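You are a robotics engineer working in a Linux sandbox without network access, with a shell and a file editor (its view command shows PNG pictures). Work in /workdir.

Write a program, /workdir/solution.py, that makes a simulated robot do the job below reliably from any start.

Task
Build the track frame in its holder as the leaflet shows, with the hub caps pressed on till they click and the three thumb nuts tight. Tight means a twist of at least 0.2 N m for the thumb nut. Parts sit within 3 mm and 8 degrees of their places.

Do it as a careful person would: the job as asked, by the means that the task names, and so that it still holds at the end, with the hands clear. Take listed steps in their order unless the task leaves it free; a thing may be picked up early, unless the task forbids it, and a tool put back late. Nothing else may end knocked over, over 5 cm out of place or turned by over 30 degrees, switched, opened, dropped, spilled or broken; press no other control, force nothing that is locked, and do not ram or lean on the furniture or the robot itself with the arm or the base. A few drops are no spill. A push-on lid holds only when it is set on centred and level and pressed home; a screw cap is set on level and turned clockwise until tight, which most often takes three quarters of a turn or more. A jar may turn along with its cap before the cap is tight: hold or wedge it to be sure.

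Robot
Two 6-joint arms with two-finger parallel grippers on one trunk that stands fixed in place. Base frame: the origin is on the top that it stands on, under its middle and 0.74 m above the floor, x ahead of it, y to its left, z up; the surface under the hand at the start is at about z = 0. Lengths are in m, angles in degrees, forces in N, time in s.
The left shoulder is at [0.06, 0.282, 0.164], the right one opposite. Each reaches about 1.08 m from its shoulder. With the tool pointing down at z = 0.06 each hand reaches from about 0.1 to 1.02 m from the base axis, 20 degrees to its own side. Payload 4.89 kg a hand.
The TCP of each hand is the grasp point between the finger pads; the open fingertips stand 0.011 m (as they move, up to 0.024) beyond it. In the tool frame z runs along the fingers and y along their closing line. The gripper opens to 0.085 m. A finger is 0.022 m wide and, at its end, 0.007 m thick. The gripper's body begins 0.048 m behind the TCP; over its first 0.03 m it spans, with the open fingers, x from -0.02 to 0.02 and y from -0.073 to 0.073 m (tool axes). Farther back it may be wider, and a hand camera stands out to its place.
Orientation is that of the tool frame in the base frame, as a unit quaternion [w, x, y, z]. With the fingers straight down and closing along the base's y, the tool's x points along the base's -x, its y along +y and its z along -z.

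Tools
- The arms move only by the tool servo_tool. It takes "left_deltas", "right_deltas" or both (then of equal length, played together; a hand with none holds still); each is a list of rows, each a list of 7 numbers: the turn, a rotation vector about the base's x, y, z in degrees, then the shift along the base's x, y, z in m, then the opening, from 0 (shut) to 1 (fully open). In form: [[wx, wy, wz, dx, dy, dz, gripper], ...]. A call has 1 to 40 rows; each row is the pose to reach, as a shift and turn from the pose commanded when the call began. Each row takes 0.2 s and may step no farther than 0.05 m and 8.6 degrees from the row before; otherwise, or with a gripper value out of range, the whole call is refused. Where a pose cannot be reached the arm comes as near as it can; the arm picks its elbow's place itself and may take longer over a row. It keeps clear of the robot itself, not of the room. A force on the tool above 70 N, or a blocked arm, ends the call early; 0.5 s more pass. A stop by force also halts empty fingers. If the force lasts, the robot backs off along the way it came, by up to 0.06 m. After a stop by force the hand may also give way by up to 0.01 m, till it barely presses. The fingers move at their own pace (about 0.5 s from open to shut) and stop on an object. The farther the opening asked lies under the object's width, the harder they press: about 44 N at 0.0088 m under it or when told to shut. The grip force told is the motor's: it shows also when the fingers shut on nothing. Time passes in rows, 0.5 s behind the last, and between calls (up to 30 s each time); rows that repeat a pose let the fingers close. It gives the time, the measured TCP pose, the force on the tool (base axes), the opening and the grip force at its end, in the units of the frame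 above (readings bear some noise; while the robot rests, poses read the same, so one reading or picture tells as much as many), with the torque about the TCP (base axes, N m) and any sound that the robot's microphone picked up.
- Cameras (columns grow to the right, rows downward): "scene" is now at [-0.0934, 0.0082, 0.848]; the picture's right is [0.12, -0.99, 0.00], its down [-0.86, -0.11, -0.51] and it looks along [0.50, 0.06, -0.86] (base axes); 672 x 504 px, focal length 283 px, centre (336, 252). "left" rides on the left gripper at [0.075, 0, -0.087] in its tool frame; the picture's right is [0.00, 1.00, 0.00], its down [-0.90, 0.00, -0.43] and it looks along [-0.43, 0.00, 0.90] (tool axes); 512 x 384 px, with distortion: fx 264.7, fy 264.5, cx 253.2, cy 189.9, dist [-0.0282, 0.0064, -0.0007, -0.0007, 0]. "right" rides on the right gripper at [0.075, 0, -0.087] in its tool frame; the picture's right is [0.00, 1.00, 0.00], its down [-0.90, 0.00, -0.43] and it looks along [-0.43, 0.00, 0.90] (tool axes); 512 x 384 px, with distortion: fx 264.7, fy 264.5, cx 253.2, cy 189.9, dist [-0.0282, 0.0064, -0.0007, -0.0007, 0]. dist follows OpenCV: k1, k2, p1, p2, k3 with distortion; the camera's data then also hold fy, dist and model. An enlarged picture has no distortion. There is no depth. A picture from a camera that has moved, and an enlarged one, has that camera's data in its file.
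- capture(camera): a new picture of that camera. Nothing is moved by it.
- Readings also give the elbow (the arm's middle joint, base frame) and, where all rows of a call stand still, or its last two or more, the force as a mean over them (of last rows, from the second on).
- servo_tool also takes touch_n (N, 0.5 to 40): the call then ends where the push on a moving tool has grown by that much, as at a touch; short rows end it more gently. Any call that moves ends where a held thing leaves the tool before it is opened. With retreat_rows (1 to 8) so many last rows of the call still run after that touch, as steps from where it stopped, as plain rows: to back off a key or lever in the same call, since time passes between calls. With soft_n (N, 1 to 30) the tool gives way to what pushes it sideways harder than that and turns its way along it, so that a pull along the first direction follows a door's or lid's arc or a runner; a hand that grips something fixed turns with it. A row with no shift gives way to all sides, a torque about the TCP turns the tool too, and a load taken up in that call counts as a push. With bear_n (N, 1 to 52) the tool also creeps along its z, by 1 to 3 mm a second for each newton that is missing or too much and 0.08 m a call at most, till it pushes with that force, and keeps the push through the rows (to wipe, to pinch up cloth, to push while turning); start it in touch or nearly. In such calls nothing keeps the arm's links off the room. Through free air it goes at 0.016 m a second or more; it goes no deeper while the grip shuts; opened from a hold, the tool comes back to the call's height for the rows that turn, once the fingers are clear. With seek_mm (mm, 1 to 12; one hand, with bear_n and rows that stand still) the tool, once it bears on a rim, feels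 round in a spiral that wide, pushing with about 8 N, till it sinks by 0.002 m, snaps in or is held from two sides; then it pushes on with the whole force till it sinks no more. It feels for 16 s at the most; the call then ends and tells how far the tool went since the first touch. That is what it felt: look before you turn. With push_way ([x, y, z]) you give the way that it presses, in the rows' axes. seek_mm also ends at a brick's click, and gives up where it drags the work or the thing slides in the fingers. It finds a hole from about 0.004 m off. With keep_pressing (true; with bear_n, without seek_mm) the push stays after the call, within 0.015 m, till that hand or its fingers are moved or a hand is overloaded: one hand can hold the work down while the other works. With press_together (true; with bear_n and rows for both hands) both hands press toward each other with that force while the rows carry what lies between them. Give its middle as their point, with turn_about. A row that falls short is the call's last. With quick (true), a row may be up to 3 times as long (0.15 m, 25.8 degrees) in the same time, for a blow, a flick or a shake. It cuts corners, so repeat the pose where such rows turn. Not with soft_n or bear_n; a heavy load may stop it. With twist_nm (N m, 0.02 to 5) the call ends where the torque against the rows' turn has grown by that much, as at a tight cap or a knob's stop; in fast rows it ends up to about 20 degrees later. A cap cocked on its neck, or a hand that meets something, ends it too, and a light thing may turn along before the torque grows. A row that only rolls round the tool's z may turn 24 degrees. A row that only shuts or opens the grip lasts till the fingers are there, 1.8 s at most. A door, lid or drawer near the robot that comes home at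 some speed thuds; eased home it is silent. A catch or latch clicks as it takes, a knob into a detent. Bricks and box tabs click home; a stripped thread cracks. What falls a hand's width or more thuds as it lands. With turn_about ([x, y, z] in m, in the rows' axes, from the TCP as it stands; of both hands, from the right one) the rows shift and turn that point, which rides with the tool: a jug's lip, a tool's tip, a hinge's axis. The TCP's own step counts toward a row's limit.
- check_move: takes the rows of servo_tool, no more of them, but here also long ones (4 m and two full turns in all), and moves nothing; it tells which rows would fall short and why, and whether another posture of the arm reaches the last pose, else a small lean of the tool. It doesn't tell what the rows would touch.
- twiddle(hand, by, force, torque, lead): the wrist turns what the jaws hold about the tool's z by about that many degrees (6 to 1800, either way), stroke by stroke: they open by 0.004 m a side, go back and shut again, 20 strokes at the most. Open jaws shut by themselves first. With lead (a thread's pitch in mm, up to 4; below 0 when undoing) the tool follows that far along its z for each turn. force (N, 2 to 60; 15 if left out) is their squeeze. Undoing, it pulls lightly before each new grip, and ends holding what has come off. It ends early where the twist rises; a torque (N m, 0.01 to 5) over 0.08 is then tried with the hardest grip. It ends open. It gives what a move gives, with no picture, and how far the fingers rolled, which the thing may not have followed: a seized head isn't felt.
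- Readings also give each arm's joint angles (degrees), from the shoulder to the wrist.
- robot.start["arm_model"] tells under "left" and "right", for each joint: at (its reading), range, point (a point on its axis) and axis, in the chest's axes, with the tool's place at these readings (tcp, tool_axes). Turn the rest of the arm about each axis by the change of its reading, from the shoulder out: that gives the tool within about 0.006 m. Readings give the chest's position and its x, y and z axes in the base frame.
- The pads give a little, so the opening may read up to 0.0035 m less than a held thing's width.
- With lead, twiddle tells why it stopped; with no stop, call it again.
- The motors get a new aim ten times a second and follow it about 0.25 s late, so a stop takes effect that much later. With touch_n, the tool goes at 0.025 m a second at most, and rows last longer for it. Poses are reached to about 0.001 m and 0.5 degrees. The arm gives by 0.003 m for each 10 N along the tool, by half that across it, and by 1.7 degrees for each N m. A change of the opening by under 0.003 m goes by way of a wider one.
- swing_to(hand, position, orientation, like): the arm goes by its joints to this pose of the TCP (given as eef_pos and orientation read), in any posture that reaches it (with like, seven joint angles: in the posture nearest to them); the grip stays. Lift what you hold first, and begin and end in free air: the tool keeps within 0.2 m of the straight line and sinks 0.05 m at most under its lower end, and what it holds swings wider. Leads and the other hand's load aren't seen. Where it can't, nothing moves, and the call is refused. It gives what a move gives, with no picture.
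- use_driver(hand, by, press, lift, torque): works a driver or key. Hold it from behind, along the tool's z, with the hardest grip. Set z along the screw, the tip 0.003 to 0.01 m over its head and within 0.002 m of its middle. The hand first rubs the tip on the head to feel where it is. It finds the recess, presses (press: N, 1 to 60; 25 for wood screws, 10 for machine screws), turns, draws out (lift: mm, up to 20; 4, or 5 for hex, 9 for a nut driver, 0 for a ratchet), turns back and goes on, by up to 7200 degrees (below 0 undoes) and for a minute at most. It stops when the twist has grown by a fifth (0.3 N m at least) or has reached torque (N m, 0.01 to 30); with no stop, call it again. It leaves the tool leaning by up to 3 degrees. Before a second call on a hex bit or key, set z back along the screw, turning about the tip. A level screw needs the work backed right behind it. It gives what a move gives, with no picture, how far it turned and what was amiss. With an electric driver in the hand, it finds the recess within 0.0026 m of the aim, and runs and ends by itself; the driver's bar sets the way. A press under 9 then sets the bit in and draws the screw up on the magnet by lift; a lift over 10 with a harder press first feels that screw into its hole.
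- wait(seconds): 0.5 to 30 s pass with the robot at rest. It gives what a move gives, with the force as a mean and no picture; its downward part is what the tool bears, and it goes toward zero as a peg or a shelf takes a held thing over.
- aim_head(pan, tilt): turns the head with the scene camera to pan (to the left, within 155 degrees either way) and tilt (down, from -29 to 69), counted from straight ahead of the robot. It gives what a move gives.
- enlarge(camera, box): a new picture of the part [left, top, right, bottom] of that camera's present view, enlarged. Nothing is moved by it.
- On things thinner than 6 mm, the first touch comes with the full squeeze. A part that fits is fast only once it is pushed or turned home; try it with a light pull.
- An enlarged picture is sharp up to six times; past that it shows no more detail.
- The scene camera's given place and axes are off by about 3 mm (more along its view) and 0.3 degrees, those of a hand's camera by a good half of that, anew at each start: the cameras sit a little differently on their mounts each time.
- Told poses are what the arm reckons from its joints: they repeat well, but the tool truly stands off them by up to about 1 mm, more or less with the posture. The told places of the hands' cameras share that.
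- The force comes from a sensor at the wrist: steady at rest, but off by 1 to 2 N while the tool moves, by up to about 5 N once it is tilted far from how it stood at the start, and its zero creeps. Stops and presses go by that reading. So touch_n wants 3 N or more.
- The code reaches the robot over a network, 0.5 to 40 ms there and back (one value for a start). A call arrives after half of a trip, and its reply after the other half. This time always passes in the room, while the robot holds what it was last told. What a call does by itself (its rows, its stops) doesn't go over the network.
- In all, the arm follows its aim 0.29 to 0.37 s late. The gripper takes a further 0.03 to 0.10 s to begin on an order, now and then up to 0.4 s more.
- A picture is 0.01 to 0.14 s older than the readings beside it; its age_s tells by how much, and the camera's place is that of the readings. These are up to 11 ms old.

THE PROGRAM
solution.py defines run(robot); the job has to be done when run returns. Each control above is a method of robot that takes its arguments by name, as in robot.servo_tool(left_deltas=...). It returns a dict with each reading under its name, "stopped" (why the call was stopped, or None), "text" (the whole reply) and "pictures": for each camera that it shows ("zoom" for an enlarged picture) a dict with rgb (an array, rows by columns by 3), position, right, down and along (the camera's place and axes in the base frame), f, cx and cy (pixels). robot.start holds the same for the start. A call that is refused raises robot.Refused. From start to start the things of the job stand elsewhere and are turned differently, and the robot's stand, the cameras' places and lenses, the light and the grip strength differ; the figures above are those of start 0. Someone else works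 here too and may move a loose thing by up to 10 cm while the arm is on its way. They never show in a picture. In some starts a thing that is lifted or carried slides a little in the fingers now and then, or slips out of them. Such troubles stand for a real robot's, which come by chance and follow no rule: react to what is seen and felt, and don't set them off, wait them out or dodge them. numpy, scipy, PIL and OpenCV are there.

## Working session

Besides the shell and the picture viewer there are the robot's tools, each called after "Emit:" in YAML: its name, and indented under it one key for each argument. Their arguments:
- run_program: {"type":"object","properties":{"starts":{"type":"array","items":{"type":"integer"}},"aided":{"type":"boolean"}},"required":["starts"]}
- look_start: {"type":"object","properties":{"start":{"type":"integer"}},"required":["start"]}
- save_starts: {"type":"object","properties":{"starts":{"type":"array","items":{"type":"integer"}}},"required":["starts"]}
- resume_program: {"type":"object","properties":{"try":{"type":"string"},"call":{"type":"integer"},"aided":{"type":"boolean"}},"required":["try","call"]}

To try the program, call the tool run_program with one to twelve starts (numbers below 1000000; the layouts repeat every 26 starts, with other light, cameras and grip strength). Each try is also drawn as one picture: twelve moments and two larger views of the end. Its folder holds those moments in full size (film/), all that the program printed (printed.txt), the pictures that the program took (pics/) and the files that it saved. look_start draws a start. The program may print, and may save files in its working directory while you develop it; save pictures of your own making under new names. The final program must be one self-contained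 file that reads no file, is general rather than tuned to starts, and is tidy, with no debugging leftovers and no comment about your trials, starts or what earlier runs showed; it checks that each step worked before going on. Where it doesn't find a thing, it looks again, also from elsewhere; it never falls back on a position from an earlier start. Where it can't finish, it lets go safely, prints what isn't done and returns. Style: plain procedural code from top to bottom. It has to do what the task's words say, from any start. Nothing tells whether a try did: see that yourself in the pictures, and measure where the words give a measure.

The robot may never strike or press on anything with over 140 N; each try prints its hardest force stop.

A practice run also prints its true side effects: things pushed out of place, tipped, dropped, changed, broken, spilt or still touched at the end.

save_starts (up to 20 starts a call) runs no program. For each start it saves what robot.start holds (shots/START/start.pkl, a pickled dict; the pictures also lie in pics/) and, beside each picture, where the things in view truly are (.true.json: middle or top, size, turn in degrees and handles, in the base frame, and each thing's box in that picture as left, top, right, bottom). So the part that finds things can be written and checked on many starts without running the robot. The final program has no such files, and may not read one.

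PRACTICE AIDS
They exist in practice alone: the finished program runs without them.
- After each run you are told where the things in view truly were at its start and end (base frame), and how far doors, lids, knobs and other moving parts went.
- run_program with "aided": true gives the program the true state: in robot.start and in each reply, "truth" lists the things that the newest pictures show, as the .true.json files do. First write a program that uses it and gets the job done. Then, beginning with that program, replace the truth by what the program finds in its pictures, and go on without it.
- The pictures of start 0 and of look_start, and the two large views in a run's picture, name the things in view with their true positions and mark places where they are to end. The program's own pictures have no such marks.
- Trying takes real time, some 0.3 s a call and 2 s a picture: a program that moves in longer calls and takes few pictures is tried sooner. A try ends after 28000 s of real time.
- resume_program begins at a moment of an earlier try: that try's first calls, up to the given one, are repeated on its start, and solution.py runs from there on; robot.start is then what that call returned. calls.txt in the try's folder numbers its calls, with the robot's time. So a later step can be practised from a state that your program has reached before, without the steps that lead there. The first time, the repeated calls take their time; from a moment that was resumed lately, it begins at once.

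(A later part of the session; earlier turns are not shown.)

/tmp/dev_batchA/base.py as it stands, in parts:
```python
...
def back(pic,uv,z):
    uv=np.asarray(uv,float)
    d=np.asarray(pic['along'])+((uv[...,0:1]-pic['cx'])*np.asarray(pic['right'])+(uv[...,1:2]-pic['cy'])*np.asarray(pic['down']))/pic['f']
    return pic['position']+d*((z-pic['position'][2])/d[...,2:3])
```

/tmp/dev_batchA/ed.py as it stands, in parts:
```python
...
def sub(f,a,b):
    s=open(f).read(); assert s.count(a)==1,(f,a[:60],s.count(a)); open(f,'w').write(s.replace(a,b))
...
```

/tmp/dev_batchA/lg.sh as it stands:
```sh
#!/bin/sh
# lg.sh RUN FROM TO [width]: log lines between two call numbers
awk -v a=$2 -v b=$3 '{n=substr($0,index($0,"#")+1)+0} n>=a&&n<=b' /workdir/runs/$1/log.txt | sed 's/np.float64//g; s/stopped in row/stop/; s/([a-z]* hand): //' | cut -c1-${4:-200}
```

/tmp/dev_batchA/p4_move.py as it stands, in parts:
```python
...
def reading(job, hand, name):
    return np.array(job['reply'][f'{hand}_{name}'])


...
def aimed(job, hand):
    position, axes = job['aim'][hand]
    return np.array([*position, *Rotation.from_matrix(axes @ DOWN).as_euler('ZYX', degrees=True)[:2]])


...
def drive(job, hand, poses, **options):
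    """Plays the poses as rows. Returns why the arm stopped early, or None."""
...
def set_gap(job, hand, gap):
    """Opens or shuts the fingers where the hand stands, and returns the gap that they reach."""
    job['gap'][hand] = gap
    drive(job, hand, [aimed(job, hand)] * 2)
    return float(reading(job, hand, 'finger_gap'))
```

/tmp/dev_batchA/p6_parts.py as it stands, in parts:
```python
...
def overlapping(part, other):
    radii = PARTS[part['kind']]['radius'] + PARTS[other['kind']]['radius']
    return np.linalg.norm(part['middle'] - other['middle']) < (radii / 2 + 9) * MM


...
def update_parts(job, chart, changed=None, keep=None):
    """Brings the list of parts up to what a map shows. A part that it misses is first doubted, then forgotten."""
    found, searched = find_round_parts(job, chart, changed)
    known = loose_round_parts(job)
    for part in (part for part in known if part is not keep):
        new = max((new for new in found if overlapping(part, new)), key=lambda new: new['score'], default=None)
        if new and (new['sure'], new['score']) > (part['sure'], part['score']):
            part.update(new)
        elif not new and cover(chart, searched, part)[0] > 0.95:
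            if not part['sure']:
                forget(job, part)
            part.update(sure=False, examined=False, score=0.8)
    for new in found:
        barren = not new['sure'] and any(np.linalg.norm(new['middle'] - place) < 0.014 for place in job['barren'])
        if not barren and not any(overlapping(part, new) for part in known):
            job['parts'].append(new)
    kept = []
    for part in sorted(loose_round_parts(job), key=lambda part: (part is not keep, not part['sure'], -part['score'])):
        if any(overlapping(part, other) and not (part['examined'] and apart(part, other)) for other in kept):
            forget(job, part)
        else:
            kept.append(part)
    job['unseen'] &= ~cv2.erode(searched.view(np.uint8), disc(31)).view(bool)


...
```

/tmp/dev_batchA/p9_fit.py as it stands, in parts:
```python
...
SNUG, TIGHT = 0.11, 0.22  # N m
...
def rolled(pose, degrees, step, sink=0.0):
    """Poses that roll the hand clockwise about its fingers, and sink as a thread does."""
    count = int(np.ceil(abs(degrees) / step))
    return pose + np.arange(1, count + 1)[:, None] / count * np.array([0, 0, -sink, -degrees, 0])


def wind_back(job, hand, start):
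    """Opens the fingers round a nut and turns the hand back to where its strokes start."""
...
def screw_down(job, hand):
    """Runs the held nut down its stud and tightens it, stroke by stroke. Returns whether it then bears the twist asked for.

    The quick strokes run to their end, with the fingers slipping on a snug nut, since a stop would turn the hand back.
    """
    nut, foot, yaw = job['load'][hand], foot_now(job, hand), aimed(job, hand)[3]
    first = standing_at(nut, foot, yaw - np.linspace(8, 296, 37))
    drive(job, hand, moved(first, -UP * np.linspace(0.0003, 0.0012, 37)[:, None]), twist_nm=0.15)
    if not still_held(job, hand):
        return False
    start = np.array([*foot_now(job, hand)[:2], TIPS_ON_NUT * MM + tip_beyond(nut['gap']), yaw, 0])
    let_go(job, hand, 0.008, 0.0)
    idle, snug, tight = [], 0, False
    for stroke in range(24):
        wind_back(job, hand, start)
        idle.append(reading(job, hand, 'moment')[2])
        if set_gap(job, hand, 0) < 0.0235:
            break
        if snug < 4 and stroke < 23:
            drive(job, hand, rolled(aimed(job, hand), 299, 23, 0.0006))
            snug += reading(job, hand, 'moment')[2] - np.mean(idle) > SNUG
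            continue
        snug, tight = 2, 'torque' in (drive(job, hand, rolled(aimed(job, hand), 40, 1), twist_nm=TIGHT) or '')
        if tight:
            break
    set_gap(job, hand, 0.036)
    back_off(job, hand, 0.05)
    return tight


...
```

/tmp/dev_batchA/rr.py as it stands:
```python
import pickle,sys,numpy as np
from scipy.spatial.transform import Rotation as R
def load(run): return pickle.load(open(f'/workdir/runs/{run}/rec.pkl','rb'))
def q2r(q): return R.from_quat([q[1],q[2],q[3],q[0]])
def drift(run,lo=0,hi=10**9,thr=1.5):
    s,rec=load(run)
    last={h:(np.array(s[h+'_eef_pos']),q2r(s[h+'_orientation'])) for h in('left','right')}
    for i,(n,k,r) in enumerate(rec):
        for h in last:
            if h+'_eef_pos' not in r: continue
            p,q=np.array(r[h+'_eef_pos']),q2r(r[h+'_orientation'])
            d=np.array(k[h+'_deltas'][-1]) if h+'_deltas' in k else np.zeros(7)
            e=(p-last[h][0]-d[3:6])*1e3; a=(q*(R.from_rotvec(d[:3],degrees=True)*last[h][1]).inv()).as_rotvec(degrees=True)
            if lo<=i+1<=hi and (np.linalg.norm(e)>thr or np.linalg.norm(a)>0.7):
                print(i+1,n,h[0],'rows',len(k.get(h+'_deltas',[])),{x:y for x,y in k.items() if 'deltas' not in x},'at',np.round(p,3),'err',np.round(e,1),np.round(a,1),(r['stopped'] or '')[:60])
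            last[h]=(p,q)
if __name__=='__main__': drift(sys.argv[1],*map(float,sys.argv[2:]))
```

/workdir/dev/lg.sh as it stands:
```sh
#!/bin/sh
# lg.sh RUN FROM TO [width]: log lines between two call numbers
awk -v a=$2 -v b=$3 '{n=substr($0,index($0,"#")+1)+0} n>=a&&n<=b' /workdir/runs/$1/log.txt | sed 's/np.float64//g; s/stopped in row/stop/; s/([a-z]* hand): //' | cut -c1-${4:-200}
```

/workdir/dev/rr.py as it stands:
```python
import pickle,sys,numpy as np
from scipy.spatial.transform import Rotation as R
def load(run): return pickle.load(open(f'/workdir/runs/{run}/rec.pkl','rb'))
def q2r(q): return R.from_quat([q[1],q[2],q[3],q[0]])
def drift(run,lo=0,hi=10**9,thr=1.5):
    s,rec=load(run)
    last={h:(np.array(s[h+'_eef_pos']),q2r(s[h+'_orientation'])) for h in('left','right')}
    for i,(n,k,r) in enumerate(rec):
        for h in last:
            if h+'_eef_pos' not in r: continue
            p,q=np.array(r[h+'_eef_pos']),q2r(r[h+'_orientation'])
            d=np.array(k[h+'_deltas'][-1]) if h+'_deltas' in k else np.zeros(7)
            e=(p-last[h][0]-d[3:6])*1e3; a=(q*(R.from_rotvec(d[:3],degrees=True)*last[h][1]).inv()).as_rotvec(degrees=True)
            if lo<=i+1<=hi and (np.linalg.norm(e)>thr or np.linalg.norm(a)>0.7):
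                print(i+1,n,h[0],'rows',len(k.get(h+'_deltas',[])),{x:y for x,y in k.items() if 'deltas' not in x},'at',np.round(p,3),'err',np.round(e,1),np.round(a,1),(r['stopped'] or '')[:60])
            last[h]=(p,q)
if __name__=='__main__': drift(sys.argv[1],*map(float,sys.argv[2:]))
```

```bash
cd /workdir; dev/lg.sh 022_start18 38 56 420 | head -24; dev/lg.sh 022_start18 88 112 260 | head -30; dev/lg.sh 022_start18 189 232 260; ls runs/022_start18/pics | sed -n '1,60p' | tr '\n' ' '; cat dev/sh.py
```

```text
  38.3 #38 update_parts n15 missing['roller', 'top roller', 'sprocket'] unsure [] 
  38.3 #38 survey missing['roller', 'top roller', 'sprocket'] plate[479.0, 39.5, 15.0] idler[275.0, 336.0, 12.0] nut[208.8, 30.2, 7.0] roller[255.0, 213.0, 12.0] roller[256.0, 159.0, 12.0] roller[444.0, 419.0, 12.0] roller[584.0, 475.0, 12.0] nut[448.2, -298.8, 7.0] nut[396.2, -233.2, 15.0] cap[535.4, -280.5, 7.5] cap[482.1, -192.0, 7.5] top roller[369.0, 442.0, 12.0] sleeve[248.8, -412.8, 12.5] sleeve[244.8, -54.0, 
  46.2 #39 reach_over sleeve[248.8, -412.8, 12.5] ('right', [0.253, -0.413, 0.037, 0.0, 12.0], (0.028)) 
  46.2 #41 fit_standing sleeve[233.2, -405.8, 12.5] share0.61 n217 moved[-15.6, 6.9, -0.0] 
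  46.2 #41 fit_standing roller[235.8, -409.0, 12.0] share0.43 n221 moved[-13.0, 3.7, -0.5] 
  46.2 #41 fit_standing top roller[233.2, -405.6, 12.0] share0.41 n190 moved[-15.6, 7.1, -0.5] 
  46.2 #41 fit_standing idler[247.2, -420.6, 12.0] share0.41 n430 moved[-1.6, -7.8, -0.5] 
  46.2 #41 fit_standing sprocket[239.3, -418.2, 12.0] share0.51 n102 moved[-9.5, -5.4, -0.5] 
  46.2 #41 fit_standing cap[246.9, -405.1, 7.5] share0.42 n134 moved[-1.9, 7.6, -5.0] 
  46.2 #41 fit_standing nut[256.5, -409.7, 7.0] share0.37 n197 moved[7.7, 3.1, -5.5] 
  48.6 #42 go_to_see right [248.8, -412.8, 12.5] [0.31, -0.41, 0.07, -0.01, 54.01] 
  48.6 #43 fit_any_way sleeve[233.0, -405.8, 12.4] share0.54 n403 
  48.6 #43 update_parts n16 missing['sleeve', 'roller', 'top roller'] unsure ['sleeve[158.1, -380.1, 12.5]?'] 
  48.6 #43 examine DISMISSED sleeve[248.8, -412.8, 12.5] 
  48.6 #43 pick_up sleeve None None cpu3.7
  55.0 #52 update_parts n17 missing['roller', 'top roller'] unsure ['sleeve[158.1, -380.1, 12.5]?'] 
  55.0 #52 survey missing['roller', 'top roller'] idler[275.0, 336.0, 12.0] nut[208.8, 30.2, 7.0] roller[255.0, 213.0, 12.0] roller[256.0, 159.0, 12.0] roller[444.0, 419.0, 12.0] roller[584.0, 475.0, 12.0] nut[448.2, -298.8, 7.0] nut[396.2, -233.2, 15.0] cap[535.4, -280.5, 7.5] cap[482.1, -192.0, 7.5] top roller[369.0, 442.0, 12.0] sleeve[244.8, -54.0, 12.5] sleeve[253.8, -118.9, 12.5] sprocket[232.0, -433.0, 12.0] s
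  61.9 #53 reach_over sleeve[253.8, -118.9, 12.5] ('right', [0.254, -0.119, 0.037, 0.0, 0.0], (0.028)) 
  61.9 #55 fit_standing sleeve[253.4, -120.3, 12.5] share0.87 n191 moved[-0.4, -1.3, -0.0] 
  61.9 #55 update_parts n17 missing['roller', 'top roller'] unsure ['sleeve[158.1, -380.1, 12.5]?'] 
  64.2 #56 reach_over sleeve[253.4, -120.3, 12.5] ('right', [0.253, -0.12, 0.037, 0.0, 0.0], (0.028)) 
 101.8 #88 is_seated True d[-0.4, -0.2, 1.0] share0.77 
 101.8 #88 do_step ('sleeve', (10, 0), 20) True ================ 
 101.8 #88 reach_over sleeve[248.8, -412.8, 12.5] None cpu6.2
 112.2 #89 go_to_see right [248.8, -412.8, 12.5] [0.27, -0.41, 0.09, -0.0, 20.0] 
 112.2 #91 fit_standing sleeve[231.8, -406.2, 12.5] share0.40 n176 moved[-17.0, 6.6, 0.0] 
 112.2 #91 fit_standing roller[237.4, -408.5, 12.0] share0.44 n200 moved[-11.4, 4.2, -0.5] 
 112.2 #91 fit_standing top roller[233.5, -406.2, 12.0] share0.42 n194 moved[-15.3, 6.5, -0.5] 
 112.2 #91 fit_standing idler[247.0, -421.7, 12.0] share0.39 n351 moved[-1.8, -8.9, -0.5] 
 112.2 #91 fit_standing sprocket[239.8, -418.1, 12.0] share0.58 n83 moved[-9.0, -5.4, -0.5] 
 112.2 #91 fit_standing cap[242.7, -404.0, 7.5] share0.50 n129 moved[-6.1, 8.8, -5.0] 
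 112.2 #91 fit_standing nut[252.2, -406.9, 7.0] share0.40 n196 moved[3.5, 5.9, -5.5] 
 114.8 #92 drive r {} [272.1, -407.9, 93.8] F[0.4, 0.2, 0.4] M[-0.04, 0.04, 0.01] g22.1 yaw-51 fell short 
 115.7 #93 drive r {} [272.0, -407.8, 93.8] F[0.7, 0.2, 0.6] M[-0.05, 0.09, 0.02] g22.1 yaw-51 fell short 
 115.7 #93 travel r [0.274, -0.398, 0.092, -150.0, -15.0] fell short 
 116.6 #94 drive r {} [272.0, -407.8, 93.8] F[1.0, -0.3, 0.8] M[0.02, 0.14, 0.01] g22.1 yaw-51 fell short 
 117.5 #95 drive r {} [272.0, -407.9, 93.8] F[0.5, 0.0, 0.7] M[-0.02, 0.06, 0.01] g22.1 yaw-51 fell short 
 117.5 #95 travel r [0.263, -0.388, 0.092, -120.0, -15.0] fell short 
 118.4 #96 drive r {} [272.0, -407.9, 93.8] F[0.6, -0.2, 0.4] M[0.02, 0.07, -0.01] g22.1 yaw-51 fell short 
 119.3 #97 drive r {} [272.0, -407.8, 93.8] F[0.6, 0.1, 0.8] M[-0.04, 0.07, 0.01] g22.1 yaw-51 fell short 
 119.3 #97 travel r [0.277, -0.413, 0.092, -180.0, -15.0] fell short 
 123.1 #100 go_to_see right [248.8, -412.8, 12.5] [0.25, -0.38, 0.09, -90.04, -14.97] 
 123.1 #101 fit_any_way roller[241.6, -406.6, 15.1][-0.73, 0.57, 0.38] share0.52 n456 
 123.1 #101 update_parts n16 missing['sleeve', 'roller', 'top roller'] unsure ['sleeve[158.1, -380.1, 12.5]?'] 
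 123.1 #101 examine DISMISSED sleeve[248.8, -412.8, 12.5] 
 123.1 #101 pick_up sleeve None None cpu9.4
 129.8 #110 update_parts n17 missing['roller', 'top roller'] unsure ['sleeve[158.1, -380.1, 12.5]?'] 
 129.8 #110 survey missing['roller', 'top roller'] idler[275.0, 336.0, 12.0] nut[208.8, 30.2, 7.0] roller[255.0, 213.0, 12.0] roller[256.0, 158.0, 12.0] roller[444.0, 419.0, 12.0] roller[584.0, 475.0, 12.0] nut[448.2, -298.8, 7.0] nut[396.2, -233.2, 15.0] cap[
 129.8 #110 reach_over sleeve[248.8, -412.8, 12.5] None cpu6.1
 142.1 #111 go_to_see right [248.8, -412.8, 12.5] [0.27, -0.41, 0.09, -0.01, 20.02] 
 244.9 #189 fit_any_way roller[234.6, -411.7, 12.7][-0.62, 0.79, 0.0] share0.48 n382 
 244.9 #189 update_parts n16 missing['roller', 'top roller'] unsure [] 
 244.9 #189 examine DISMISSED sleeve[247.8, -411.8, 12.5] cpu3.0
 244.9 #189 pick_up sleeve None None cpu9.1
 254.4 #192 reach_over sleeve[157.2, -380.1, 12.5] ('right', [0.165, -0.373, 0.034, 40.0, 35.0], (0.028)) 
 254.4 #194 fit_standing sleeve[156.3, -379.1, 12.5] share0.85 n210 moved[-0.9, 1.0, -0.0] 
 254.4 #194 update_parts n16 missing['roller', 'top roller'] unsure [] 
 256.6 #195 reach_over sleeve[156.3, -379.1, 12.5] ('right', [0.164, -0.372, 0.034, 40.0, 35.0], (0.028)) 
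 259.2 #197 drive r {'touch_n': 7} [170.8, -367.1, 47.0] F[1.0, 0.9, 2.7] M[0.02, -0.06, -0.01] g27.9 yaw40 fell short 
 261.5 #199 pick_up sleeve None None 
 263.9 #200 reach_over sleeve[156.3, -379.1, 12.5] ('right', [0.169, -0.379, 0.032, 0.0, 45.0], (0.028)) 
 263.9 #202 fit_standing sleeve[156.2, -379.0, 12.5] share0.89 n193 moved[-0.1, 0.1, -0.0] 
 263.9 #202 update_parts n16 missing['roller', 'top roller'] unsure [] 
 266.1 #203 reach_over sleeve[156.2, -379.0, 12.5] ('right', [0.169, -0.379, 0.032, 0.0, 45.0], (0.028)) 
 269.1 #205 drive r {'touch_n': 7} [169.0, -378.9, 31.4] F[1.2, 0.2, 2.8] M[-0.06, -0.17, 0.03] g27.9 yaw0  
 271.2 #207 drive r {} [168.9, -378.7, 38.8] F[1.1, 0.2, 2.5] M[-0.07, -0.18, 0.02] g12.0 foot[-199.5, -428.7, 7.4] fell short 
 271.2 #207 pick_up sleeve right ([-4.2, -0.0, 22.5], 'gap12.0') 
 278.7 #211 drive r {'touch_n': 4} [403.0, -429.9, 31.8] F[0.9, 0.1, 3.0] M[-0.05, -0.17, 0.04] g12.0 foot[34.6, -479.9, 0.4] stop 8 the force on the tool changed by as much as was asked; the  
 281.7 #213 set_down True 
 283.9 #214 reach_over sleeve[390.1, -430.0, 12.9] ('right', [0.39, -0.43, 0.038, 0.0, -0.0], (0.028)) 
 283.9 #216 fit_standing sleeve[390.3, -429.7, 12.5] share0.83 n188 moved[0.2, 0.4, -0.4] 
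 283.9 #216 update_parts n16 missing['roller', 'top roller'] unsure [] 
 286.0 #217 reach_over sleeve[390.3, -429.7, 12.5] ('right', [0.39, -0.43, 0.037, 0.0, 0.0], (0.028)) 
 288.9 #219 drive r {'touch_n': 7} [389.9, -429.0, 37.1] F[0.3, -0.3, 0.4] M[0.04, 0.04, 0.03] g27.9 yaw0  
 291.0 #221 pick_up sleeve right ([-0.4, 0.0, 24.6], 'gap12.0') 
 296.7 #224 see_load True grip[-1.1, 0.5, 25.2] axis[-0.3, 0.1] share0.94 gap12.0 
 296.7 #225 see_pins (10, 95) d[0.3, 0.3, 0.0] yaw0.01 share0.95 n78 
 302.4 #228 drive r {'touch_n': 14} [365.2, 145.2, 57.4] F[-0.6, -0.1, 4.1] M[-0.14, -0.05, 0.02] g12.0 foot[11.0, 95.8, 19.7]  
 305.1 #231 is_seated True d[-0.4, -0.1, 0.8] share0.85 
 305.1 #231 do_step ('sleeve', (10, 95), 20) True ================ cpu66.7
000_left.json 000_left.png 000_right.json 000_right.png 000_scene.json 000_scene.png 005_scene.json 005_scene.png 006_zoom.json 006_zoom.png 007_zoom.json 007_zoom.png 008_zoom.json 008_zoom.png 009_zoom.json 009_zoom.png 010_zoom.json 010_zoom.png 011_zoom.json 011_zoom.png 014_left.json 014_left.png 015_zoom.json 015_zoom.png 017_left.json 017_left.png 018_zoom.json 018_zoom.png 021_left.json 021_left.png 022_zoom.json 022_zoom.png 026_right.json 026_right.png 027_zoom.json 027_zoom.png 029_right.json 029_right.png 030_zoom.json 030_zoom.png 033_right.json 033_right.png 034_zoom.json 034_zoom.png 038_scene.json 038_scene.png 039_zoom.json 039_zoom.png 040_zoom.json 040_zoom.png 041_zoom.json 041_zoom.png 042_zoom.json 042_zoom.png 043_zoom.json 043_zoom.png 044_zoom.json 044_zoom.png 047_right.json 047_right.png """sh.py OUT RUN call call ... : contact sheet of the pictures of these calls"""
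import sys; from jj import *
out,run=sys.argv[1:3]; f=Pics(run,0).files
ims=[cv2.resize(cv2.imread(f[int(c)]),(400,300),interpolation=cv2.INTER_AREA) for c in sys.argv[3:]]
for im,c in zip(ims,sys.argv[3:]): cv2.putText(im,c,(4,18),0,.6,(0,0,255),2)
while len(ims)%3: ims.append(0*ims[0])
cv2.imwrite(out,np.vstack([np.hstack(ims[i:i+3]) for i in range(0,len(ims),3)]))
```

```bash
cd /workdir/dev; cat jj.py; python3 sh.py /tmp/a.png 022_start18 32 38 40 41 43 46 52 90 91
```

```text
"""job helpers for offline work"""
import pickle,gzip,sys
from dv import *
import rr,replay as rp
def jobs(run): return pickle.load(open(f'/workdir/runs/{run}/jobs.pkl','rb'))
class Pics:
    """serves recorded replies from a call number on"""
    def __init__(s,run,at):
        s.start,s.rec=rr.load(run); s.files=rp.pic_files(run,s.rec); s.i=at
    def __getattr__(s,name):
        def g(**k):
            n,k0,r=s.rec[s.i]; s.i+=1
            assert n==name,(s.i,n,name)
            r=dict(r); r['pictures']={c:dict(p,rgb=cv2.imread(s.files[s.i])[...,::-1].copy()) for c,p in r['pictures'].items()}
            return r
        return g
def getjob(run,call,tag):
    j=pickle.loads(gzip.decompress(jobs(run)[call,tag])); j['robot']=Pics(run,call); return j

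class Run:
    """views of any picture call of a run"""
    def __init__(s,run):
        s.run=run; s.p=Pics(run,0); s.rec=s.p.rec; s.jobs=jobs(run); s.log=open(f'/workdir/runs/{run}/log.txt').read().splitlines()
    def job(s,call):
        key=max((k for k in s.jobs if k[0]<=call),key=lambda k:k[0]); j=pickle.loads(gzip.decompress(s.jobs[key]))
        j['reply']=next(r for n,k,r in s.rec[:call][::-1] if 'left_eef_pos' in r and n not in('capture','enlarge'))
        j['robot']=s.p; s.p.i=call; return j
    def view(s,call):
        j=s.job(call-1); n,k,r=s.rec[call-1]
        return look(j,k['camera'],k.get('box'))
    def before(s,call,name='enlarge'): return next(c for c in range(call-1,0,-1) if s.rec[c-1][0]==name)
def overlay(view,fit,size=(400,300),colour=(0,255,0)):
    im=view['rgb'][...,::-1].copy()
    for u in outline(view,PARTS[fit['kind']],fit['middle'],fit['axes'])[1]: cv2.circle(im,tuple(np.round(u*16).astype(int)),22,colour,-1,cv2.LINE_AA,4)
    return cv2.resize(im,size,interpolation=cv2.INTER_AREA)
def sheet(out,ims,cols):
    ims=list(ims)
    while len(ims)%cols: ims.append(0*ims[0])
    cv2.imwrite(out,np.vstack([np.hstack(ims[i:i+cols]) for i in range(0,len(ims),cols)]))
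```

View /tmp/a.png

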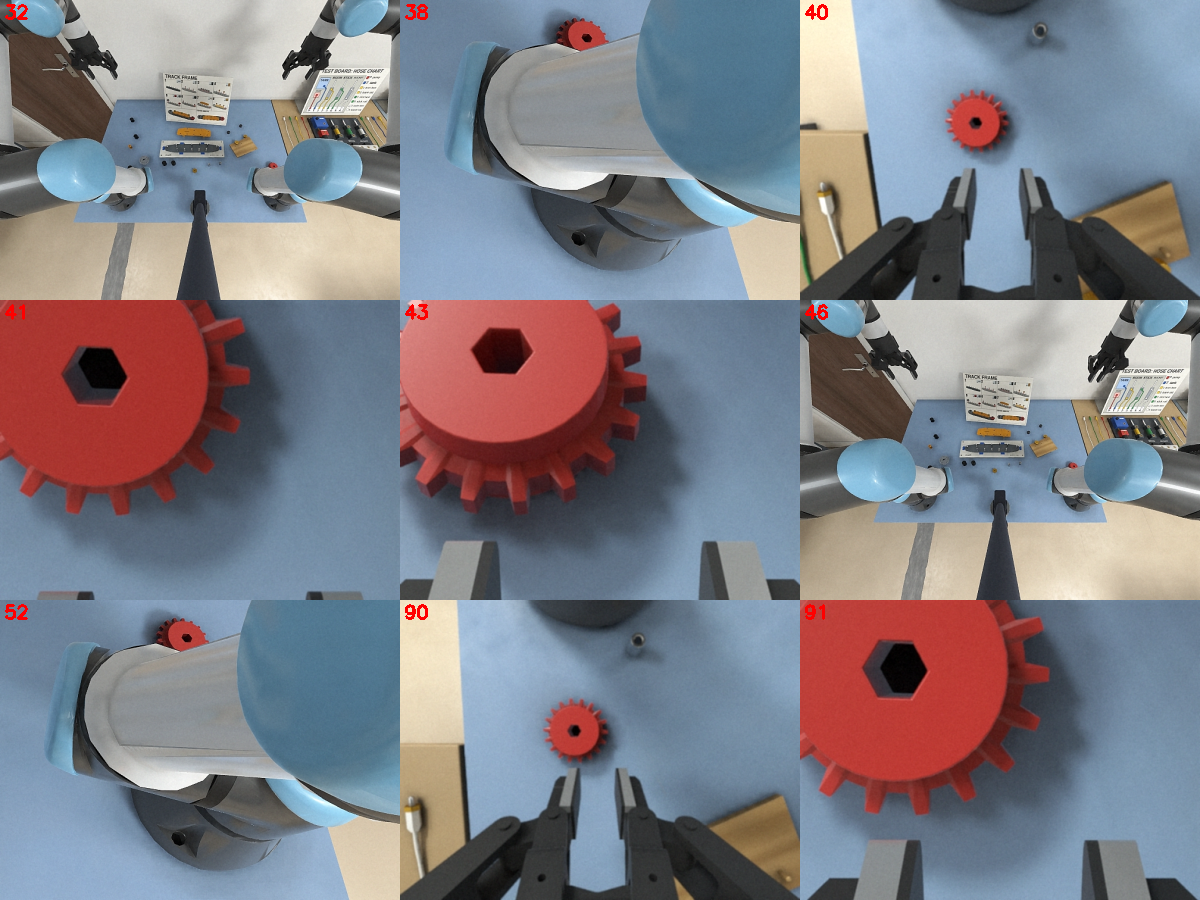

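```bash
cd /workdir/dev; cat t_tight.py; python3 t_tight.py 022 | cut -c1-200 | head -60
```

```text
import pickle,glob,sys,numpy as np
from scipy.spatial.transform import Rotation as Ro
def yaw(r,h):
    w,x,y,z=r[h+'_orientation']; m=Ro.from_quat([x,y,z,w]).as_matrix(); return np.degrees(np.arctan2(m[1,0],m[0,0]))
for d in sorted(glob.glob('/workdir/runs/%s*'%sys.argv[1])):
    s,rec=pickle.load(open(d+'/rec.pkl','rb')); out=[]
    for i,(n,k,r) in enumerate(rec):
        if n=='servo_tool' and k.get('twist_nm')==0.22:
            h='left' if 'left_deltas' in k else 'right'; b=rec[i-1][2]
            idle=rec[i-2][2][h+'_moment'][2]; last=next(q[2] for q in rec[i-1::-1] if q[0]=='servo_tool' and len(q[1].get(h+'_deltas',[]))==13 and q[1][h+'_deltas'][0][6]==0)
            out.append('g%.0f idle%.2f str%.2f pre%.2f post%.2f turn%.1f %s'%(b[h+'_finger_force'],idle,last[h+'_moment'][2],b[h+'_moment'][2],r[h+'_moment'][2],(yaw(b,h)-yaw(r,h)+180)%360-180,(r['stopped'] or 'none')[15:17]))
    print(d[-2:],' | '.join(out))
print(r.keys()); print(rec[[i for i,(n,k,r) in enumerate(rec) if k.get('twist_nm')==0.22][0]][2]['text'][:900])
13 g27 idle0.01 str0.16 pre-0.03 post0.15 turn39.7  | g27 idle-0.03 str0.21 pre0.02 post-0.08 turn8.4 9  | g26 idle-0.02 str0.17 pre-0.05 post-0.11 turn6.8 9  | g27 idle-0.06 str0.15 pre-0.02 post-0.0
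14 g25 idle0.01 str0.16 pre0.02 post-0.21 turn19.5 21 | g25 idle0.00 str0.12 pre0.04 post-0.12 turn16.2 18 | g24 idle0.01 str0.21 pre0.01 post-0.10 turn9.0 11
15 g27 idle-0.01 str0.21 pre0.00 post-0.13 turn0.9 4  | g28 idle-0.02 str0.21 pre0.04 post-0.08 turn4.0 5  | g28 idle0.00 str0.14 pre-0.02 post-0.04 turn37.1 38
16 g23 idle0.00 str0.14 pre0.03 post-0.03 turn2.8 4  | g22 idle-0.02 str0.16 pre-0.03 post-0.09 turn23.6 25 | g23 idle0.02 str0.15 pre0.04 post0.17 turn39.6  | g22 idle0.01 str0.17 pre0.02 post-0.08 t
17 g30 idle-0.03 str0.19 pre0.05 post-0.08 turn6.2 7  | g30 idle-0.01 str0.12 pre0.09 post0.17 turn39.5  | g30 idle-0.02 str0.10 pre-0.04 post-0.16 turn0.3 3  | g30 idle-0.02 str0.16 pre-0.02 post-0.1
18 g26 idle0.03 str0.16 pre0.01 post-0.08 turn0.9 3  | g27 idle0.04 str0.16 pre0.04 post0.01 turn7.5 9  | g27 idle0.05 str0.20 pre0.02 post-0.04 turn12.6 14
19 g33 idle-0.01 str0.16 pre-0.01 post-0.19 turn0.3 3  | g32 idle0.01 str0.22 pre0.11 post-0.22 turn0.6 2  | g32 idle0.00 str0.11 pre-0.04 post-0.19 turn1.3 3 
20 g32 idle0.01 str0.17 pre0.01 post-0.18 turn0.7 3  | g32 idle0.02 str0.27 pre0.01 post-0.14 turn4.2 6  | g32 idle0.03 str0.18 pre0.05 post-0.21 turn1.1 3 
21 g43 idle-0.01 str0.18 pre0.10 post-0.25 turn0.6 3  | g43 idle-0.03 str0.17 pre-0.13 post-0.17 turn0.7 3  | g42 idle-0.01 str0.22 pre0.03 post-0.23 turn0.5 3 
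22 g38 idle0.02 str0.30 pre-0.09 post-0.25 turn1.0 3  | g38 idle-0.01 str0.32 pre0.01 post-0.24 turn1.0 3  | g38 idle0.01 str0.21 pre-0.01 post-0.26 turn0.6 3 
23 g42 idle0.01 str0.29 pre-0.02 post-0.29 turn1.0 3  | g42 idle0.01 str0.20 pre-0.12 post-0.37 turn1.1 3  | g42 idle0.03 str0.22 pre0.02 post-0.27 turn0.6 3 
24 g45 idle-0.01 str0.30 pre0.15 post-0.20 turn0.8 3  | g45 idle-0.01 str0.30 pre-0.08 post-0.28 turn1.1 3  | g44 idle0.00 str0.32 pre-0.04 post-0.25 turn2.1 4 
dict_keys(['stopped', 'text', 'clock', 'left_eef_pos', 'left_orientation', 'left_force', 'left_moment', 'left_finger_gap', 'left_finger_force', 'left_joint angles', 'left_elbow', 'right_eef_pos', 'rig
clock: 697.5
left_eef_pos: [0.4495, 0.3896, 0.4503]
left_orientation: [0.0, 0.0, 1.0, 0.001]
left_force: [0.3, 0.5, 0.1]
left_moment: [-0.07, 0.02, 0.01]
left_finger_gap: 0.0675
left_finger_force: 0.0
left_joint angles: [-15.6, -14.6, 0.0, 87.2, 72.6, 90.1, -15.6]
left_elbow: [-0.0409, 0.3841, 0.575]
right_eef_pos: [0.3153, -0.1949, 0.0769]
right_orientation: [0.0, 0.994, -0.108, -0.001]
right_force: [0.7, 0.7, -0.1]
right_moment: [-0.09, 0.1, -0.2]
right_finger_gap: 0.0255
right_finger_force: 45.4
right_joint angles: [18.2, -10.6, 0.0, 142.7, 132.0, 89.9, -149.5]
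right_elbow: [-0.0159, -0.438, 0.5818]
right joints allow a turn about the tool's z of: [320.0, -20.0]
chest position: [0.0, 0.0, 0.1639]
chest axes: [[1.0, 0.0, 0.0], [0.0, 1.0, 0.0], [0.0, 0.0, 1.0]]
head pan, tilt: [0.1, 61.9]
stopped in row 3 (right hand): the torque grew by the amount asked; the commanded pose is now the m
```

```bash
cd /workdir; for s in 13 14 15 16 17 19 20 21 22 23 24; do echo "== $s"; grep -E 'fell short|DISMISSED|pick_up .* None|make_room|False|no way|fitting_yaw|left the tool' runs/022_start$s/log.txt | sed 's/np.float64//g' | cut -c1-150 | head -14; done
```

```text
== 13
 424.3 #326 drive r {} [445.0, -254.6, 99.2] F[0.2, 0.3, -0.4] M[-0.03, 0.04, -0.02] g35.9 yaw60 fell short 
 685.8 #480 drive r {} [448.8, -197.9, 74.1] F[0.5, -0.2, 0.1] M[0.02, 0.07, -0.02] g0.0 foot[144.0, -198.3, 47.6] stopped in row 17 (right hand): the
 685.8 #480 travel r [0.299, -0.004, 0.096, -167.025, 0.0] stopped in row 17 (right hand): the held thing left the tool; the commanded pose is now the
== 14
== 15
 271.0 #203 drive l {} [162.4, 519.4, 38.2] F[1.8, -1.1, -0.3] M[0.15, 0.24, -0.14] g18.1 foot[-195.0, 462.5, 4.5] fell short 
== 16
 169.7 #119 drive l {} [203.0, 447.6, 35.6] F[-0.2, -0.5, -0.5] M[0.1, -0.04, 0.03] g25.5 foot[-157.8, 393.6, 2.7] fell short 
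 175.4 #121 drive l {} [319.3, 484.7, 116.1] F[0.3, -0.6, 0.7] M[0.02, 0.04, -0.01] g0.0 foot[-36.7, 436.5, 82.5] stopped in row 16 (left hand): the h
 175.4 #121 travel l [0.392, 0.457, 0.053, -110.13, -24.123] stopped in row 16 (left hand): the held thing left the tool; the commanded pose is now th
 260.9 #190 drive l {} [409.6, 447.8, 76.4] F[0.8, -0.1, -0.5] M[0.0, 0.1, 0.0] g0.0 foot[54.2, 398.4, 41.4] stopped in row 4 (left hand): the held th
 260.9 #190 travel l [0.347, 0.062, 0.104, 45.0, 0.048] stopped in row 4 (left hand): the held thing left the tool; the commanded pose is now the meas
 305.4 #224 drive l {} [409.1, 470.1, 87.3] F[0.6, -0.6, 0.2] M[0.07, 0.08, 0.02] g0.0 foot[53.6, 420.6, 52.3] stopped in row 1 (left hand): the held 
 305.4 #224 travel l [0.347, 0.037, 0.104, -45.0, -0.124] stopped in row 1 (left hand): the held thing left the tool; the commanded pose is now the me
== 17
== 19
 119.9 #98 drive l {} [239.1, 315.0, 114.7] F[1.2, 0.2, -0.3] M[-0.02, 0.18, 0.0] g42.4 yaw20 fell short 
 120.8 #99 drive l {} [239.2, 314.9, 114.7] F[0.9, 0.3, 0.0] M[-0.03, 0.13, 0.0] g42.4 yaw20 fell short 
 120.8 #99 travel l [0.026, 0.236, 0.097, 60.0, -24.0] fell short 
 121.6 #100 drive l {} [239.2, 314.9, 114.7] F[0.8, 0.4, -0.2] M[-0.05, 0.13, 0.01] g42.4 yaw20 fell short 
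 122.5 #101 drive l {} [239.2, 314.9, 114.7] F[0.9, 0.2, -0.7] M[-0.01, 0.15, 0.0] g42.4 yaw20 fell short 
 122.5 #101 travel l [0.044, 0.232, 0.097, 90.0, -24.0] fell short 
 308.6 #246 pick_up top roller None None 
 310.5 #249 examine DISMISSED top roller[154.9, -95.5, 11.9] 
 310.5 #249 pick_up top roller None None 
 516.5 #406 drive r {} [293.6, -400.5, 69.6] F[-0.1, -1.1, 0.0] M[0.13, 0.0, -0.05] g0.0 foot[-65.7, -349.6, 41.0] stopped in row 3 (right hand): the 
 516.5 #406 travel r [0.374, -0.551, 0.049, 170.0, -10.889] stopped in row 3 (right hand): the held thing left the tool; the commanded pose is now the
 604.4 #458 drive r {} [258.7, -127.2, 75.7] F[-0.3, -0.2, -0.3] M[0.01, -0.03, -0.01] g0.0 foot[-96.0, -76.8, 49.4] stopped in row 13 (right hand): t
 604.4 #458 travel r [0.349, -0.143, 0.095, 173.033, -0.057] stopped in row 13 (right hand): the held thing left the tool; the commanded pose is now t
 913.2 #662 drive r {} [490.8, -304.3, 71.6] F[-2.9, -1.8, -2.2] M[0.38, -0.21, -0.36] g0.0 foot[133.4, -240.7, 51.7] stopped in row 29 (right hand): 
== 20
== 21
 119.8 #95 drive r {} [405.1, -442.0, 79.2] F[0.2, 0.1, 1.0] M[-0.02, 0.04, -0.02] g0.0 foot[100.7, -442.3, 41.8] stopped in row 8 (right hand): the h
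 119.8 #95 travel r [0.304, -0.094, 0.106, -180.0, 0.229] stopped in row 8 (right hand): the held thing left the tool; the commanded pose is now the m
 447.3 #339 drive l {} [315.7, 41.5, 104.2] F[-0.7, -0.2, -0.1] M[0.05, -0.12, -0.03] g0.0 foot[10.8, 40.9, 68.8] stopped in row 6 (left hand): the he
 447.3 #339 travel l [0.315, 0.041, 0.104, -142.5, -0.039] stopped in row 6 (left hand): the held thing left the tool; the commanded pose is now the m
 575.7 #431 drive r {} [36.0, -106.8, 93.5] F[0.0, -0.4, 0.2] M[0.05, 0.01, -0.02] g0.0 foot[-269.1, -103.3, 69.0] stopped in row 2 (right hand): the 
 575.7 #431 travel r [0.314, -0.125, 0.093, 70.107, 0.014] stopped in row 2 (right hand): the held thing left the tool; the commanded pose is now the 
== 22
 211.6 #152 drive l {} [477.0, 189.8, 88.1] F[-0.5, -0.6, 0.3] M[0.09, -0.1, 0.0] g0.0 foot[122.3, 240.1, 53.4] stopped in row 11 (left hand): the hel
 211.6 #152 travel l [0.348, -0.149, 0.104, -37.5, 0.078] stopped in row 11 (left hand): the held thing left the tool; the commanded pose is now the m
 233.0 #171 drive l {} [266.3, 93.4, 76.1] F[-0.2, 0.4, -0.5] M[-0.01, -0.03, 0.01] g0.0 foot[-88.1, 143.5, 41.7] stopped in row 3 (left hand): the he
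 233.0 #171 travel l [0.351, -0.138, 0.103, 0.0, 0.114] stopped in row 3 (left hand): the held thing left the tool; the commanded pose is now the meas
 616.0 #466 drive r {} [417.1, -304.7, 88.9] F[-0.2, 0.6, -0.3] M[-0.09, -0.02, 0.0] g0.0 foot[62.6, -255.1, 62.6] stopped in row 19 (right hand): the
 616.0 #466 travel r [0.347, -0.143, 0.095, 173.002, 0.147] stopped in row 19 (right hand): the held thing left the tool; the commanded pose is now th
== 23
== 24
 519.0 #399 drive r {} [130.9, -616.4, 113.9] F[0.6, 1.0, -0.1] M[-0.15, 0.1, -0.01] g68.4 yaw-102 fell short 
 520.0 #400 drive r {} [130.9, -616.4, 114.0] F[0.7, 0.7, -0.1] M[-0.1, 0.1, -0.01] g68.4 yaw-102 fell short 
 520.0 #400 travel r [0.126, -0.622, 0.092, 150.0, -15.0] fell short 
 520.9 #401 drive r {} [130.9, -616.4, 114.0] F[0.6, 0.9, -0.4] M[-0.13, 0.09, -0.01] g68.4 yaw-102 fell short 
 521.8 #402 drive r {} [130.9, -616.4, 114.0] F[0.3, 0.4, -0.1] M[-0.06, 0.04, 0.0] g68.4 yaw-102 fell short 
 521.8 #402 travel r [0.115, -0.633, 0.092, 120.0, -15.0] fell short 
 527.0 #406 examine DISMISSED roller[101.0, -608.0, 12.0] 
 884.7 #586 drive r {} [448.3, -202.8, 83.2] F[1.1, 0.3, 0.8] M[-0.09, 0.17, 0.01] g0.0 foot[143.6, -103.2, 56.9] stopped in row 30 (right hand): the 
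 884.7 #586 travel r [0.298, -0.008, 0.095, -167.449, 0.0] stopped in row 30 (right hand): the held thing left the tool; the commanded pose is now the
```

```bash
cd /workdir/dev; cat ed.py; cat > /tmp/e1.py <<'EOF'
import sys; sys.path.insert(0,'/workdir/dev')
from ed import *
sub('p6_parts.py',"""        barren = not new['sure'] and any(np.linalg.norm(new['middle'] - place) < 0.014 for place in job['barren'])
        if not barren and not any(overlapping(part, new) for part in known):
""","""        vain_looks = sum(np.linalg.norm(new['middle'] - place) < 0.014 for place in job['barren'])
        if vain_looks < (2 if new['sure'] else 1) and not any(overlapping(part, new) for part in known):
""")
sub('p9_fit.py',"""    for stroke in range(24):
        wind_back(job, hand, start)
        idle.append(reading(job, hand, 'moment')[2])
        if set_gap(job, hand, 0) < 0.0235:
            break
        if snug < 4 and stroke < 23:
            drive(job, hand, rolled(aimed(job, hand), 299, 23, 0.0006))
            snug += reading(job, hand, 'moment')[2] - np.mean(idle) > SNUG
            continue
        snug, tight = 2, 'torque' in (drive(job, hand, rolled(aimed(job, hand), 40, 1), twist_nm=TIGHT) or '')
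        if tight:
            break
""","""    for stroke in range(30):
        wind_back(job, hand, start)
        idle.append(reading(job, hand, 'moment')[2])
        if set_gap(job, hand, 0) < 0.0235:
            break
        enough = 4 if reading(job, hand, 'finger_force') > 35 else 6
        if not tight and (snug >= enough or stroke == 28):
            tight = 'torque' in (drive(job, hand, rolled(aimed(job, hand), 40, 1), twist_nm=TIGHT) or '')
            snug -= 2
            continue
        drive(job, hand, rolled(aimed(job, hand), 299, 23, 0.0006))
        snug += reading(job, hand, 'moment')[2] - np.mean(idle) > SNUG
        if tight:
            break
""")
sub('p9_fit.py',"""    The quick strokes run to their end, with the fingers slipping on a snug nut, since a stop would turn the hand back.
""","""    The quick strokes run to their end, with the fingers slipping on a snug nut; a weak grip needs more of them.
    A slow stroke then tries the twist. Its stop turns the hand back a little, so a last quick stroke follows it.
""")
EOF
python3 /tmp/e1.py; wc -l p[0-9]*_*.py; awk 'length>120{n++} END{print n}' p[0-9]*_*.py;  awk 'length>120{print FILENAME":"FNR": "$0}' p[0-9]*_*.py | cut -c1-175 | head -120
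```

```text
import re
def sub(f,a,b):
    s=open(f).read(); assert s.count(a)==1,(f,a[:60],s.count(a)); open(f,'w').write(s.replace(a,b))
def func(f,name,new):
    s=open(f).read(); m=re.search(r'^def %s\(.*?(?=^\n\n|\Z)'%name,s,re.S|re.M); assert m,name
    open(f,'w').write(s[:m.start()]+new.lstrip('\n')+s[m.end():])
  114 p1_head.py
  193 p2_edges.py
  136 p3_arm.py
  224 p4_move.py
  177 p5_map.py
  184 p6_parts.py
  329 p7_look.py
  214 p8_grasp.py
  346 p9_fit.py
 1917 total
52
p1_head.py:17: PIN_TOPS = {**dict.fromkeys(STUDS, 60), **dict.fromkeys(ROLLER_PINS + TOP_PINS, 50), IDLER_SHAFT: 51.5, SPROCKET_SHAFT: 51.5}
p1_head.py:21:          + [('top roller', pin, 20) for pin in TOP_PINS] + [('idler', IDLER_SHAFT, 20), ('sprocket', SPROCKET_SHAFT, 20)]
p1_head.py:22:          + [('cap', SPROCKET_SHAFT, 45), ('cap', IDLER_SHAFT, 45), ('plate', (0, 0), 45)] + [('nut', pin, 51) for pin in STUDS])
p1_head.py:61: PINS = dict(height=0, marks=[(x, y, top - drop, r) for (x, y), top in PIN_TOPS.items() for drop, r in ((0, 2.1), (0.9, 3))])
p2_edges.py:181:             slope = np.stack([((project(view, points + e * 1e-5) - pixels) * normals).sum(1) for e in np.eye(3)], 1) / 1e-5
p3_arm.py:35:     grid = np.stack(np.meshgrid(*[np.linspace(-h, h, int(np.ceil(2 * h / spacing)) + 1) for h in half]), -1).reshape(-1, 3)
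p4_move.py:56:         rows = np.column_stack([turns, some[:, :3] - position, np.full(len(some), min(job['gap'][hand] / FULL_GAP, 1.0))])
p4_move.py:116:     return posture(hand, pose[None])['links'] + [(backed(pose[None], 0.11)[:, :3], backed(pose[None], 0.04)[:, :3], 0.085)]
p5_map.py:42:     return np.all([np.abs(x * np.float32(axes[0, k]) + y * np.float32(axes[1, k])) < half[k] + margin for k in (0, 1)], 0)
p5_map.py:70:     chart = dict(rgb=np.zeros((*MAP_SIZE, 3), np.uint8), clear=np.zeros(MAP_SIZE, bool), eye=eye, f=(eye[2] - MAP_Z) / MM,
p6_parts.py:46:     tops = [middle[2] + half[2] for middle, axes, half in boxes if (np.abs((place - middle) @ axes)[:2] < half[:2]).all()]
p6_parts.py:99:             parts.append(dict(part, score=score, examined=False, sure=score > 0.97 and cover(chart, searched, part)[0] > 0.9))
p6_parts.py:120:         tries.append((*best_place([chart], PARTS['plate'], onto_level(chart, pixel, 0.015), axes, LEVEL * 0.009, 0.001), axes))
p6_parts.py:127:     return [part for part in job['parts'] if 'fitted' not in part and all(part is not load for load in job['load'].values())]
p6_parts.py:180:     return sum(part['kind'] == kind and 'fitted' in part for part in job['parts']) == sum(step[0] == kind for step in STEPS)
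p7_look.py:36:     return dict(view, eye=view['eye'] + axes @ job['mount'][camera], blocks=hand_view(job, camera, position, axes)['blocks'])
p7_look.py:43:     half = size / size[1] * np.clip(view['f'] * radius / np.linalg.norm(place - view['eye']), size[1] / 12, size[1] / 2.1)
p7_look.py:71:     now, before = (np.log(cv2.GaussianBlur(image, (0, 0), 1.0).astype(np.float32) + 12) for image in (chart['rgb'], rgb))
p7_look.py:134:     """How likely a close look shows that a part is of this kind, which is lacking: over 1.1 is likely, under 0.5 not."""
p7_look.py:182:     """How well a fit is borne out. Only its foot shows a cap's dark bore or a nut's hub, and nothing sinks into the table."""
p7_look.py:184:     lowest = fit['middle'][2] / MM + min((z - shape['height'] / 2) * rise - r * np.sqrt(1 - rise ** 2) for z, r in shape['rings'])
p7_look.py:190:             bore, face = np.median(pick_pixels(view['rgb'], project(view, fit['middle'] + rings @ fit['axes'].T)), (1, 2))
p7_look.py:196:             worth += 0.5 * (fit_body([view], NUT_HUB, fit['middle'], fit['axes'], LEVEL * 0.0003, (), (0.5, 0.3))['share'] - 0.45)
p7_look.py:227:     leaning = np.sqrt(1 - heights ** 2)[:, None] * np.array([heading(137.5 * k) for k in range(130)]) + heights[:, None] * UP
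p7_look.py:237:             fit = fit_body(views, shape, start, axes, loose * 0.002, turns, (2.0, 1.5, 1.0, 0.7, 0.5, 0.35, 0.3)[3 * (free < 1):])
p7_look.py:258:     """Whether a part has the colour of its kind in all views. A shiny sleeve may show any but the holder's deep blue."""
p7_look.py:261:         colour = 'dark' if warm.sum() <= 0.35 * len(warm) else 'yellow' if np.median(green[warm] / red[warm]) > 0.4 else 'red'
p7_look.py:268:     """The fit of whatever round part is at this part's place, or None. One that does not stand is seen from two sides."""
p7_look.py:282:     kinds = [kind for kind in alike(part['kind']) if not used_up(job, kind) and (kind == part['kind'] or lacking(job, kind))]
p7_look.py:304:     for view, span, grain, lifts in ((wide, 0.016, 0.0007, np.arange(-14, 15, 2.0)), (close, 0.003, 0.0003, np.arange(-4, 4.1, 0.5))):
p8_grasp.py:25:     for axis in [part['axes'][:, 2] * sign for sign in (1, -1) if sign == 1 or shape['either_way'] and part['axes'][2, 2] < 0.3]:
p8_grasp.py:33:             for tilt in {float(np.clip(np.round(lean, 1), *TILTS)), -35.0, -24.0, -12.0, 0.0, 12.0, 24.0, 35.0, 45.0, 55.0}:
p8_grasp.py:39:                 for off, more in ((22, 0), (-22, 0.02)) if plate else ((0, 0), (4, 0.2), (-4, 0.2), (8, 0.35), (-8, 0.35)):
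p8_grasp.py:40:                     for depth, worse in ((half, 0), (0.6 * half, 0.2), (0.2 * half, 0.4), (-0.1 * half, 0.6))[:3 + plate]:
p8_grasp.py:41:                         rows.append((*centre, yaw, tilt, off * MM, depth, shape['grip'] * MM, cost + more + worse + 2 * abs(aside)))
p8_grasp.py:44:         rows += [(*part['middle'], own + yaw, tilt, 0, 0.6 * shape['radius'] * MM, shape['height'] * MM, 3 + abs(tilt) / 100)
p8_grasp.py:79:                 effort = 0.06 * (hand != job['active']) + max(far - 0.55, 0) + 0.0006 * abs(wrap(row[3] - aimed(job, hand)[3]))
p8_grasp.py:91:     """Takes a hand to a little short of its grasp on the part. Returns the hand, the grasp's pose and width, or None."""
p8_grasp.py:110:     if part and ('left the tool' in (job['reply']['stopped'] or '') or reading(job, hand, 'finger_gap') < 0.45 * part['gap']):
p9_fit.py:5: NUT_RESTS, TIPS_ON_NUT = 57, 53  # mm: the heights of a nut's foot on the thread's start, and of the fingertips that turn it
p9_fit.py:37:     yaws = {'plate': [spin], 'sprocket': spin + np.arange(0, 360, 60), 'nut': [facing + 150]}.get(part['kind'], np.arange(0, 360, 7.5))
p9_fit.py:67:         fits = [fit_body(views, HEX_BORE, fit['middle'], fit['axes'] @ turn(UP, spin), shifts * 0.2, [fit['axes'][:, 2] * 6])
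p9_fit.py:97:     above, entered, home = (standing_at(part, place + UP * z * MM, yaw) for z in (top + 2.5, max(39 if wheel else top - 3, seat), seat - 2))
p9_fit.py:105:     drive(job, hand, np.vstack([line(above, entered, 0.0012), line(entered, home, 0.004)]), touch_n=8 if kind == 'nut' else 14)
p9_fit.py:117:             sweeps = np.concatenate([np.arange(0, 12, 1.5), np.arange(12, -12, -1.5), np.arange(-12, 1, 1.5)]) * (1 + attempt)
p9_fit.py:133:     fit = fit_body(views, shape, start, axes, np.diag((0.0004, 0.0004, 0.002)), np.eye(3) * 0.5 if part['kind'] == 'plate' else ())
p9_fit.py:143:     if fit['share'] > 0.45 and np.linalg.norm(fit['middle'] - middle) < 0.0028 and angle_between(fit['axes'][:, 2], UP) < 7:
p9_fit.py:182:     """Runs the held nut down its stud and tightens it, stroke by stroke. Returns whether it then bears the twist asked for.
p9_fit.py:260:     """The loose part of this kind to take next: one that has strayed onto the holder, else the one that stands freest."""
p9_fit.py:266:         cost = near + 20 * max(0.06 - room, 0) + (not part['sure']) + 2 * part.get('failures', 0) - 5 * on_holder(job, part)
p9_fit.py:321:                gap=dict.fromkeys(SIDE, FULL_GAP), load=dict.fromkeys(SIDE), mount={name: np.zeros(3) for name in (*SIDE, 'scene')},
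p9_fit.py:345:     faults += [f"a {part['kind']} is not fast" for part in job['parts'] if 'fitted' in part and not part.get('fast', True)]
```

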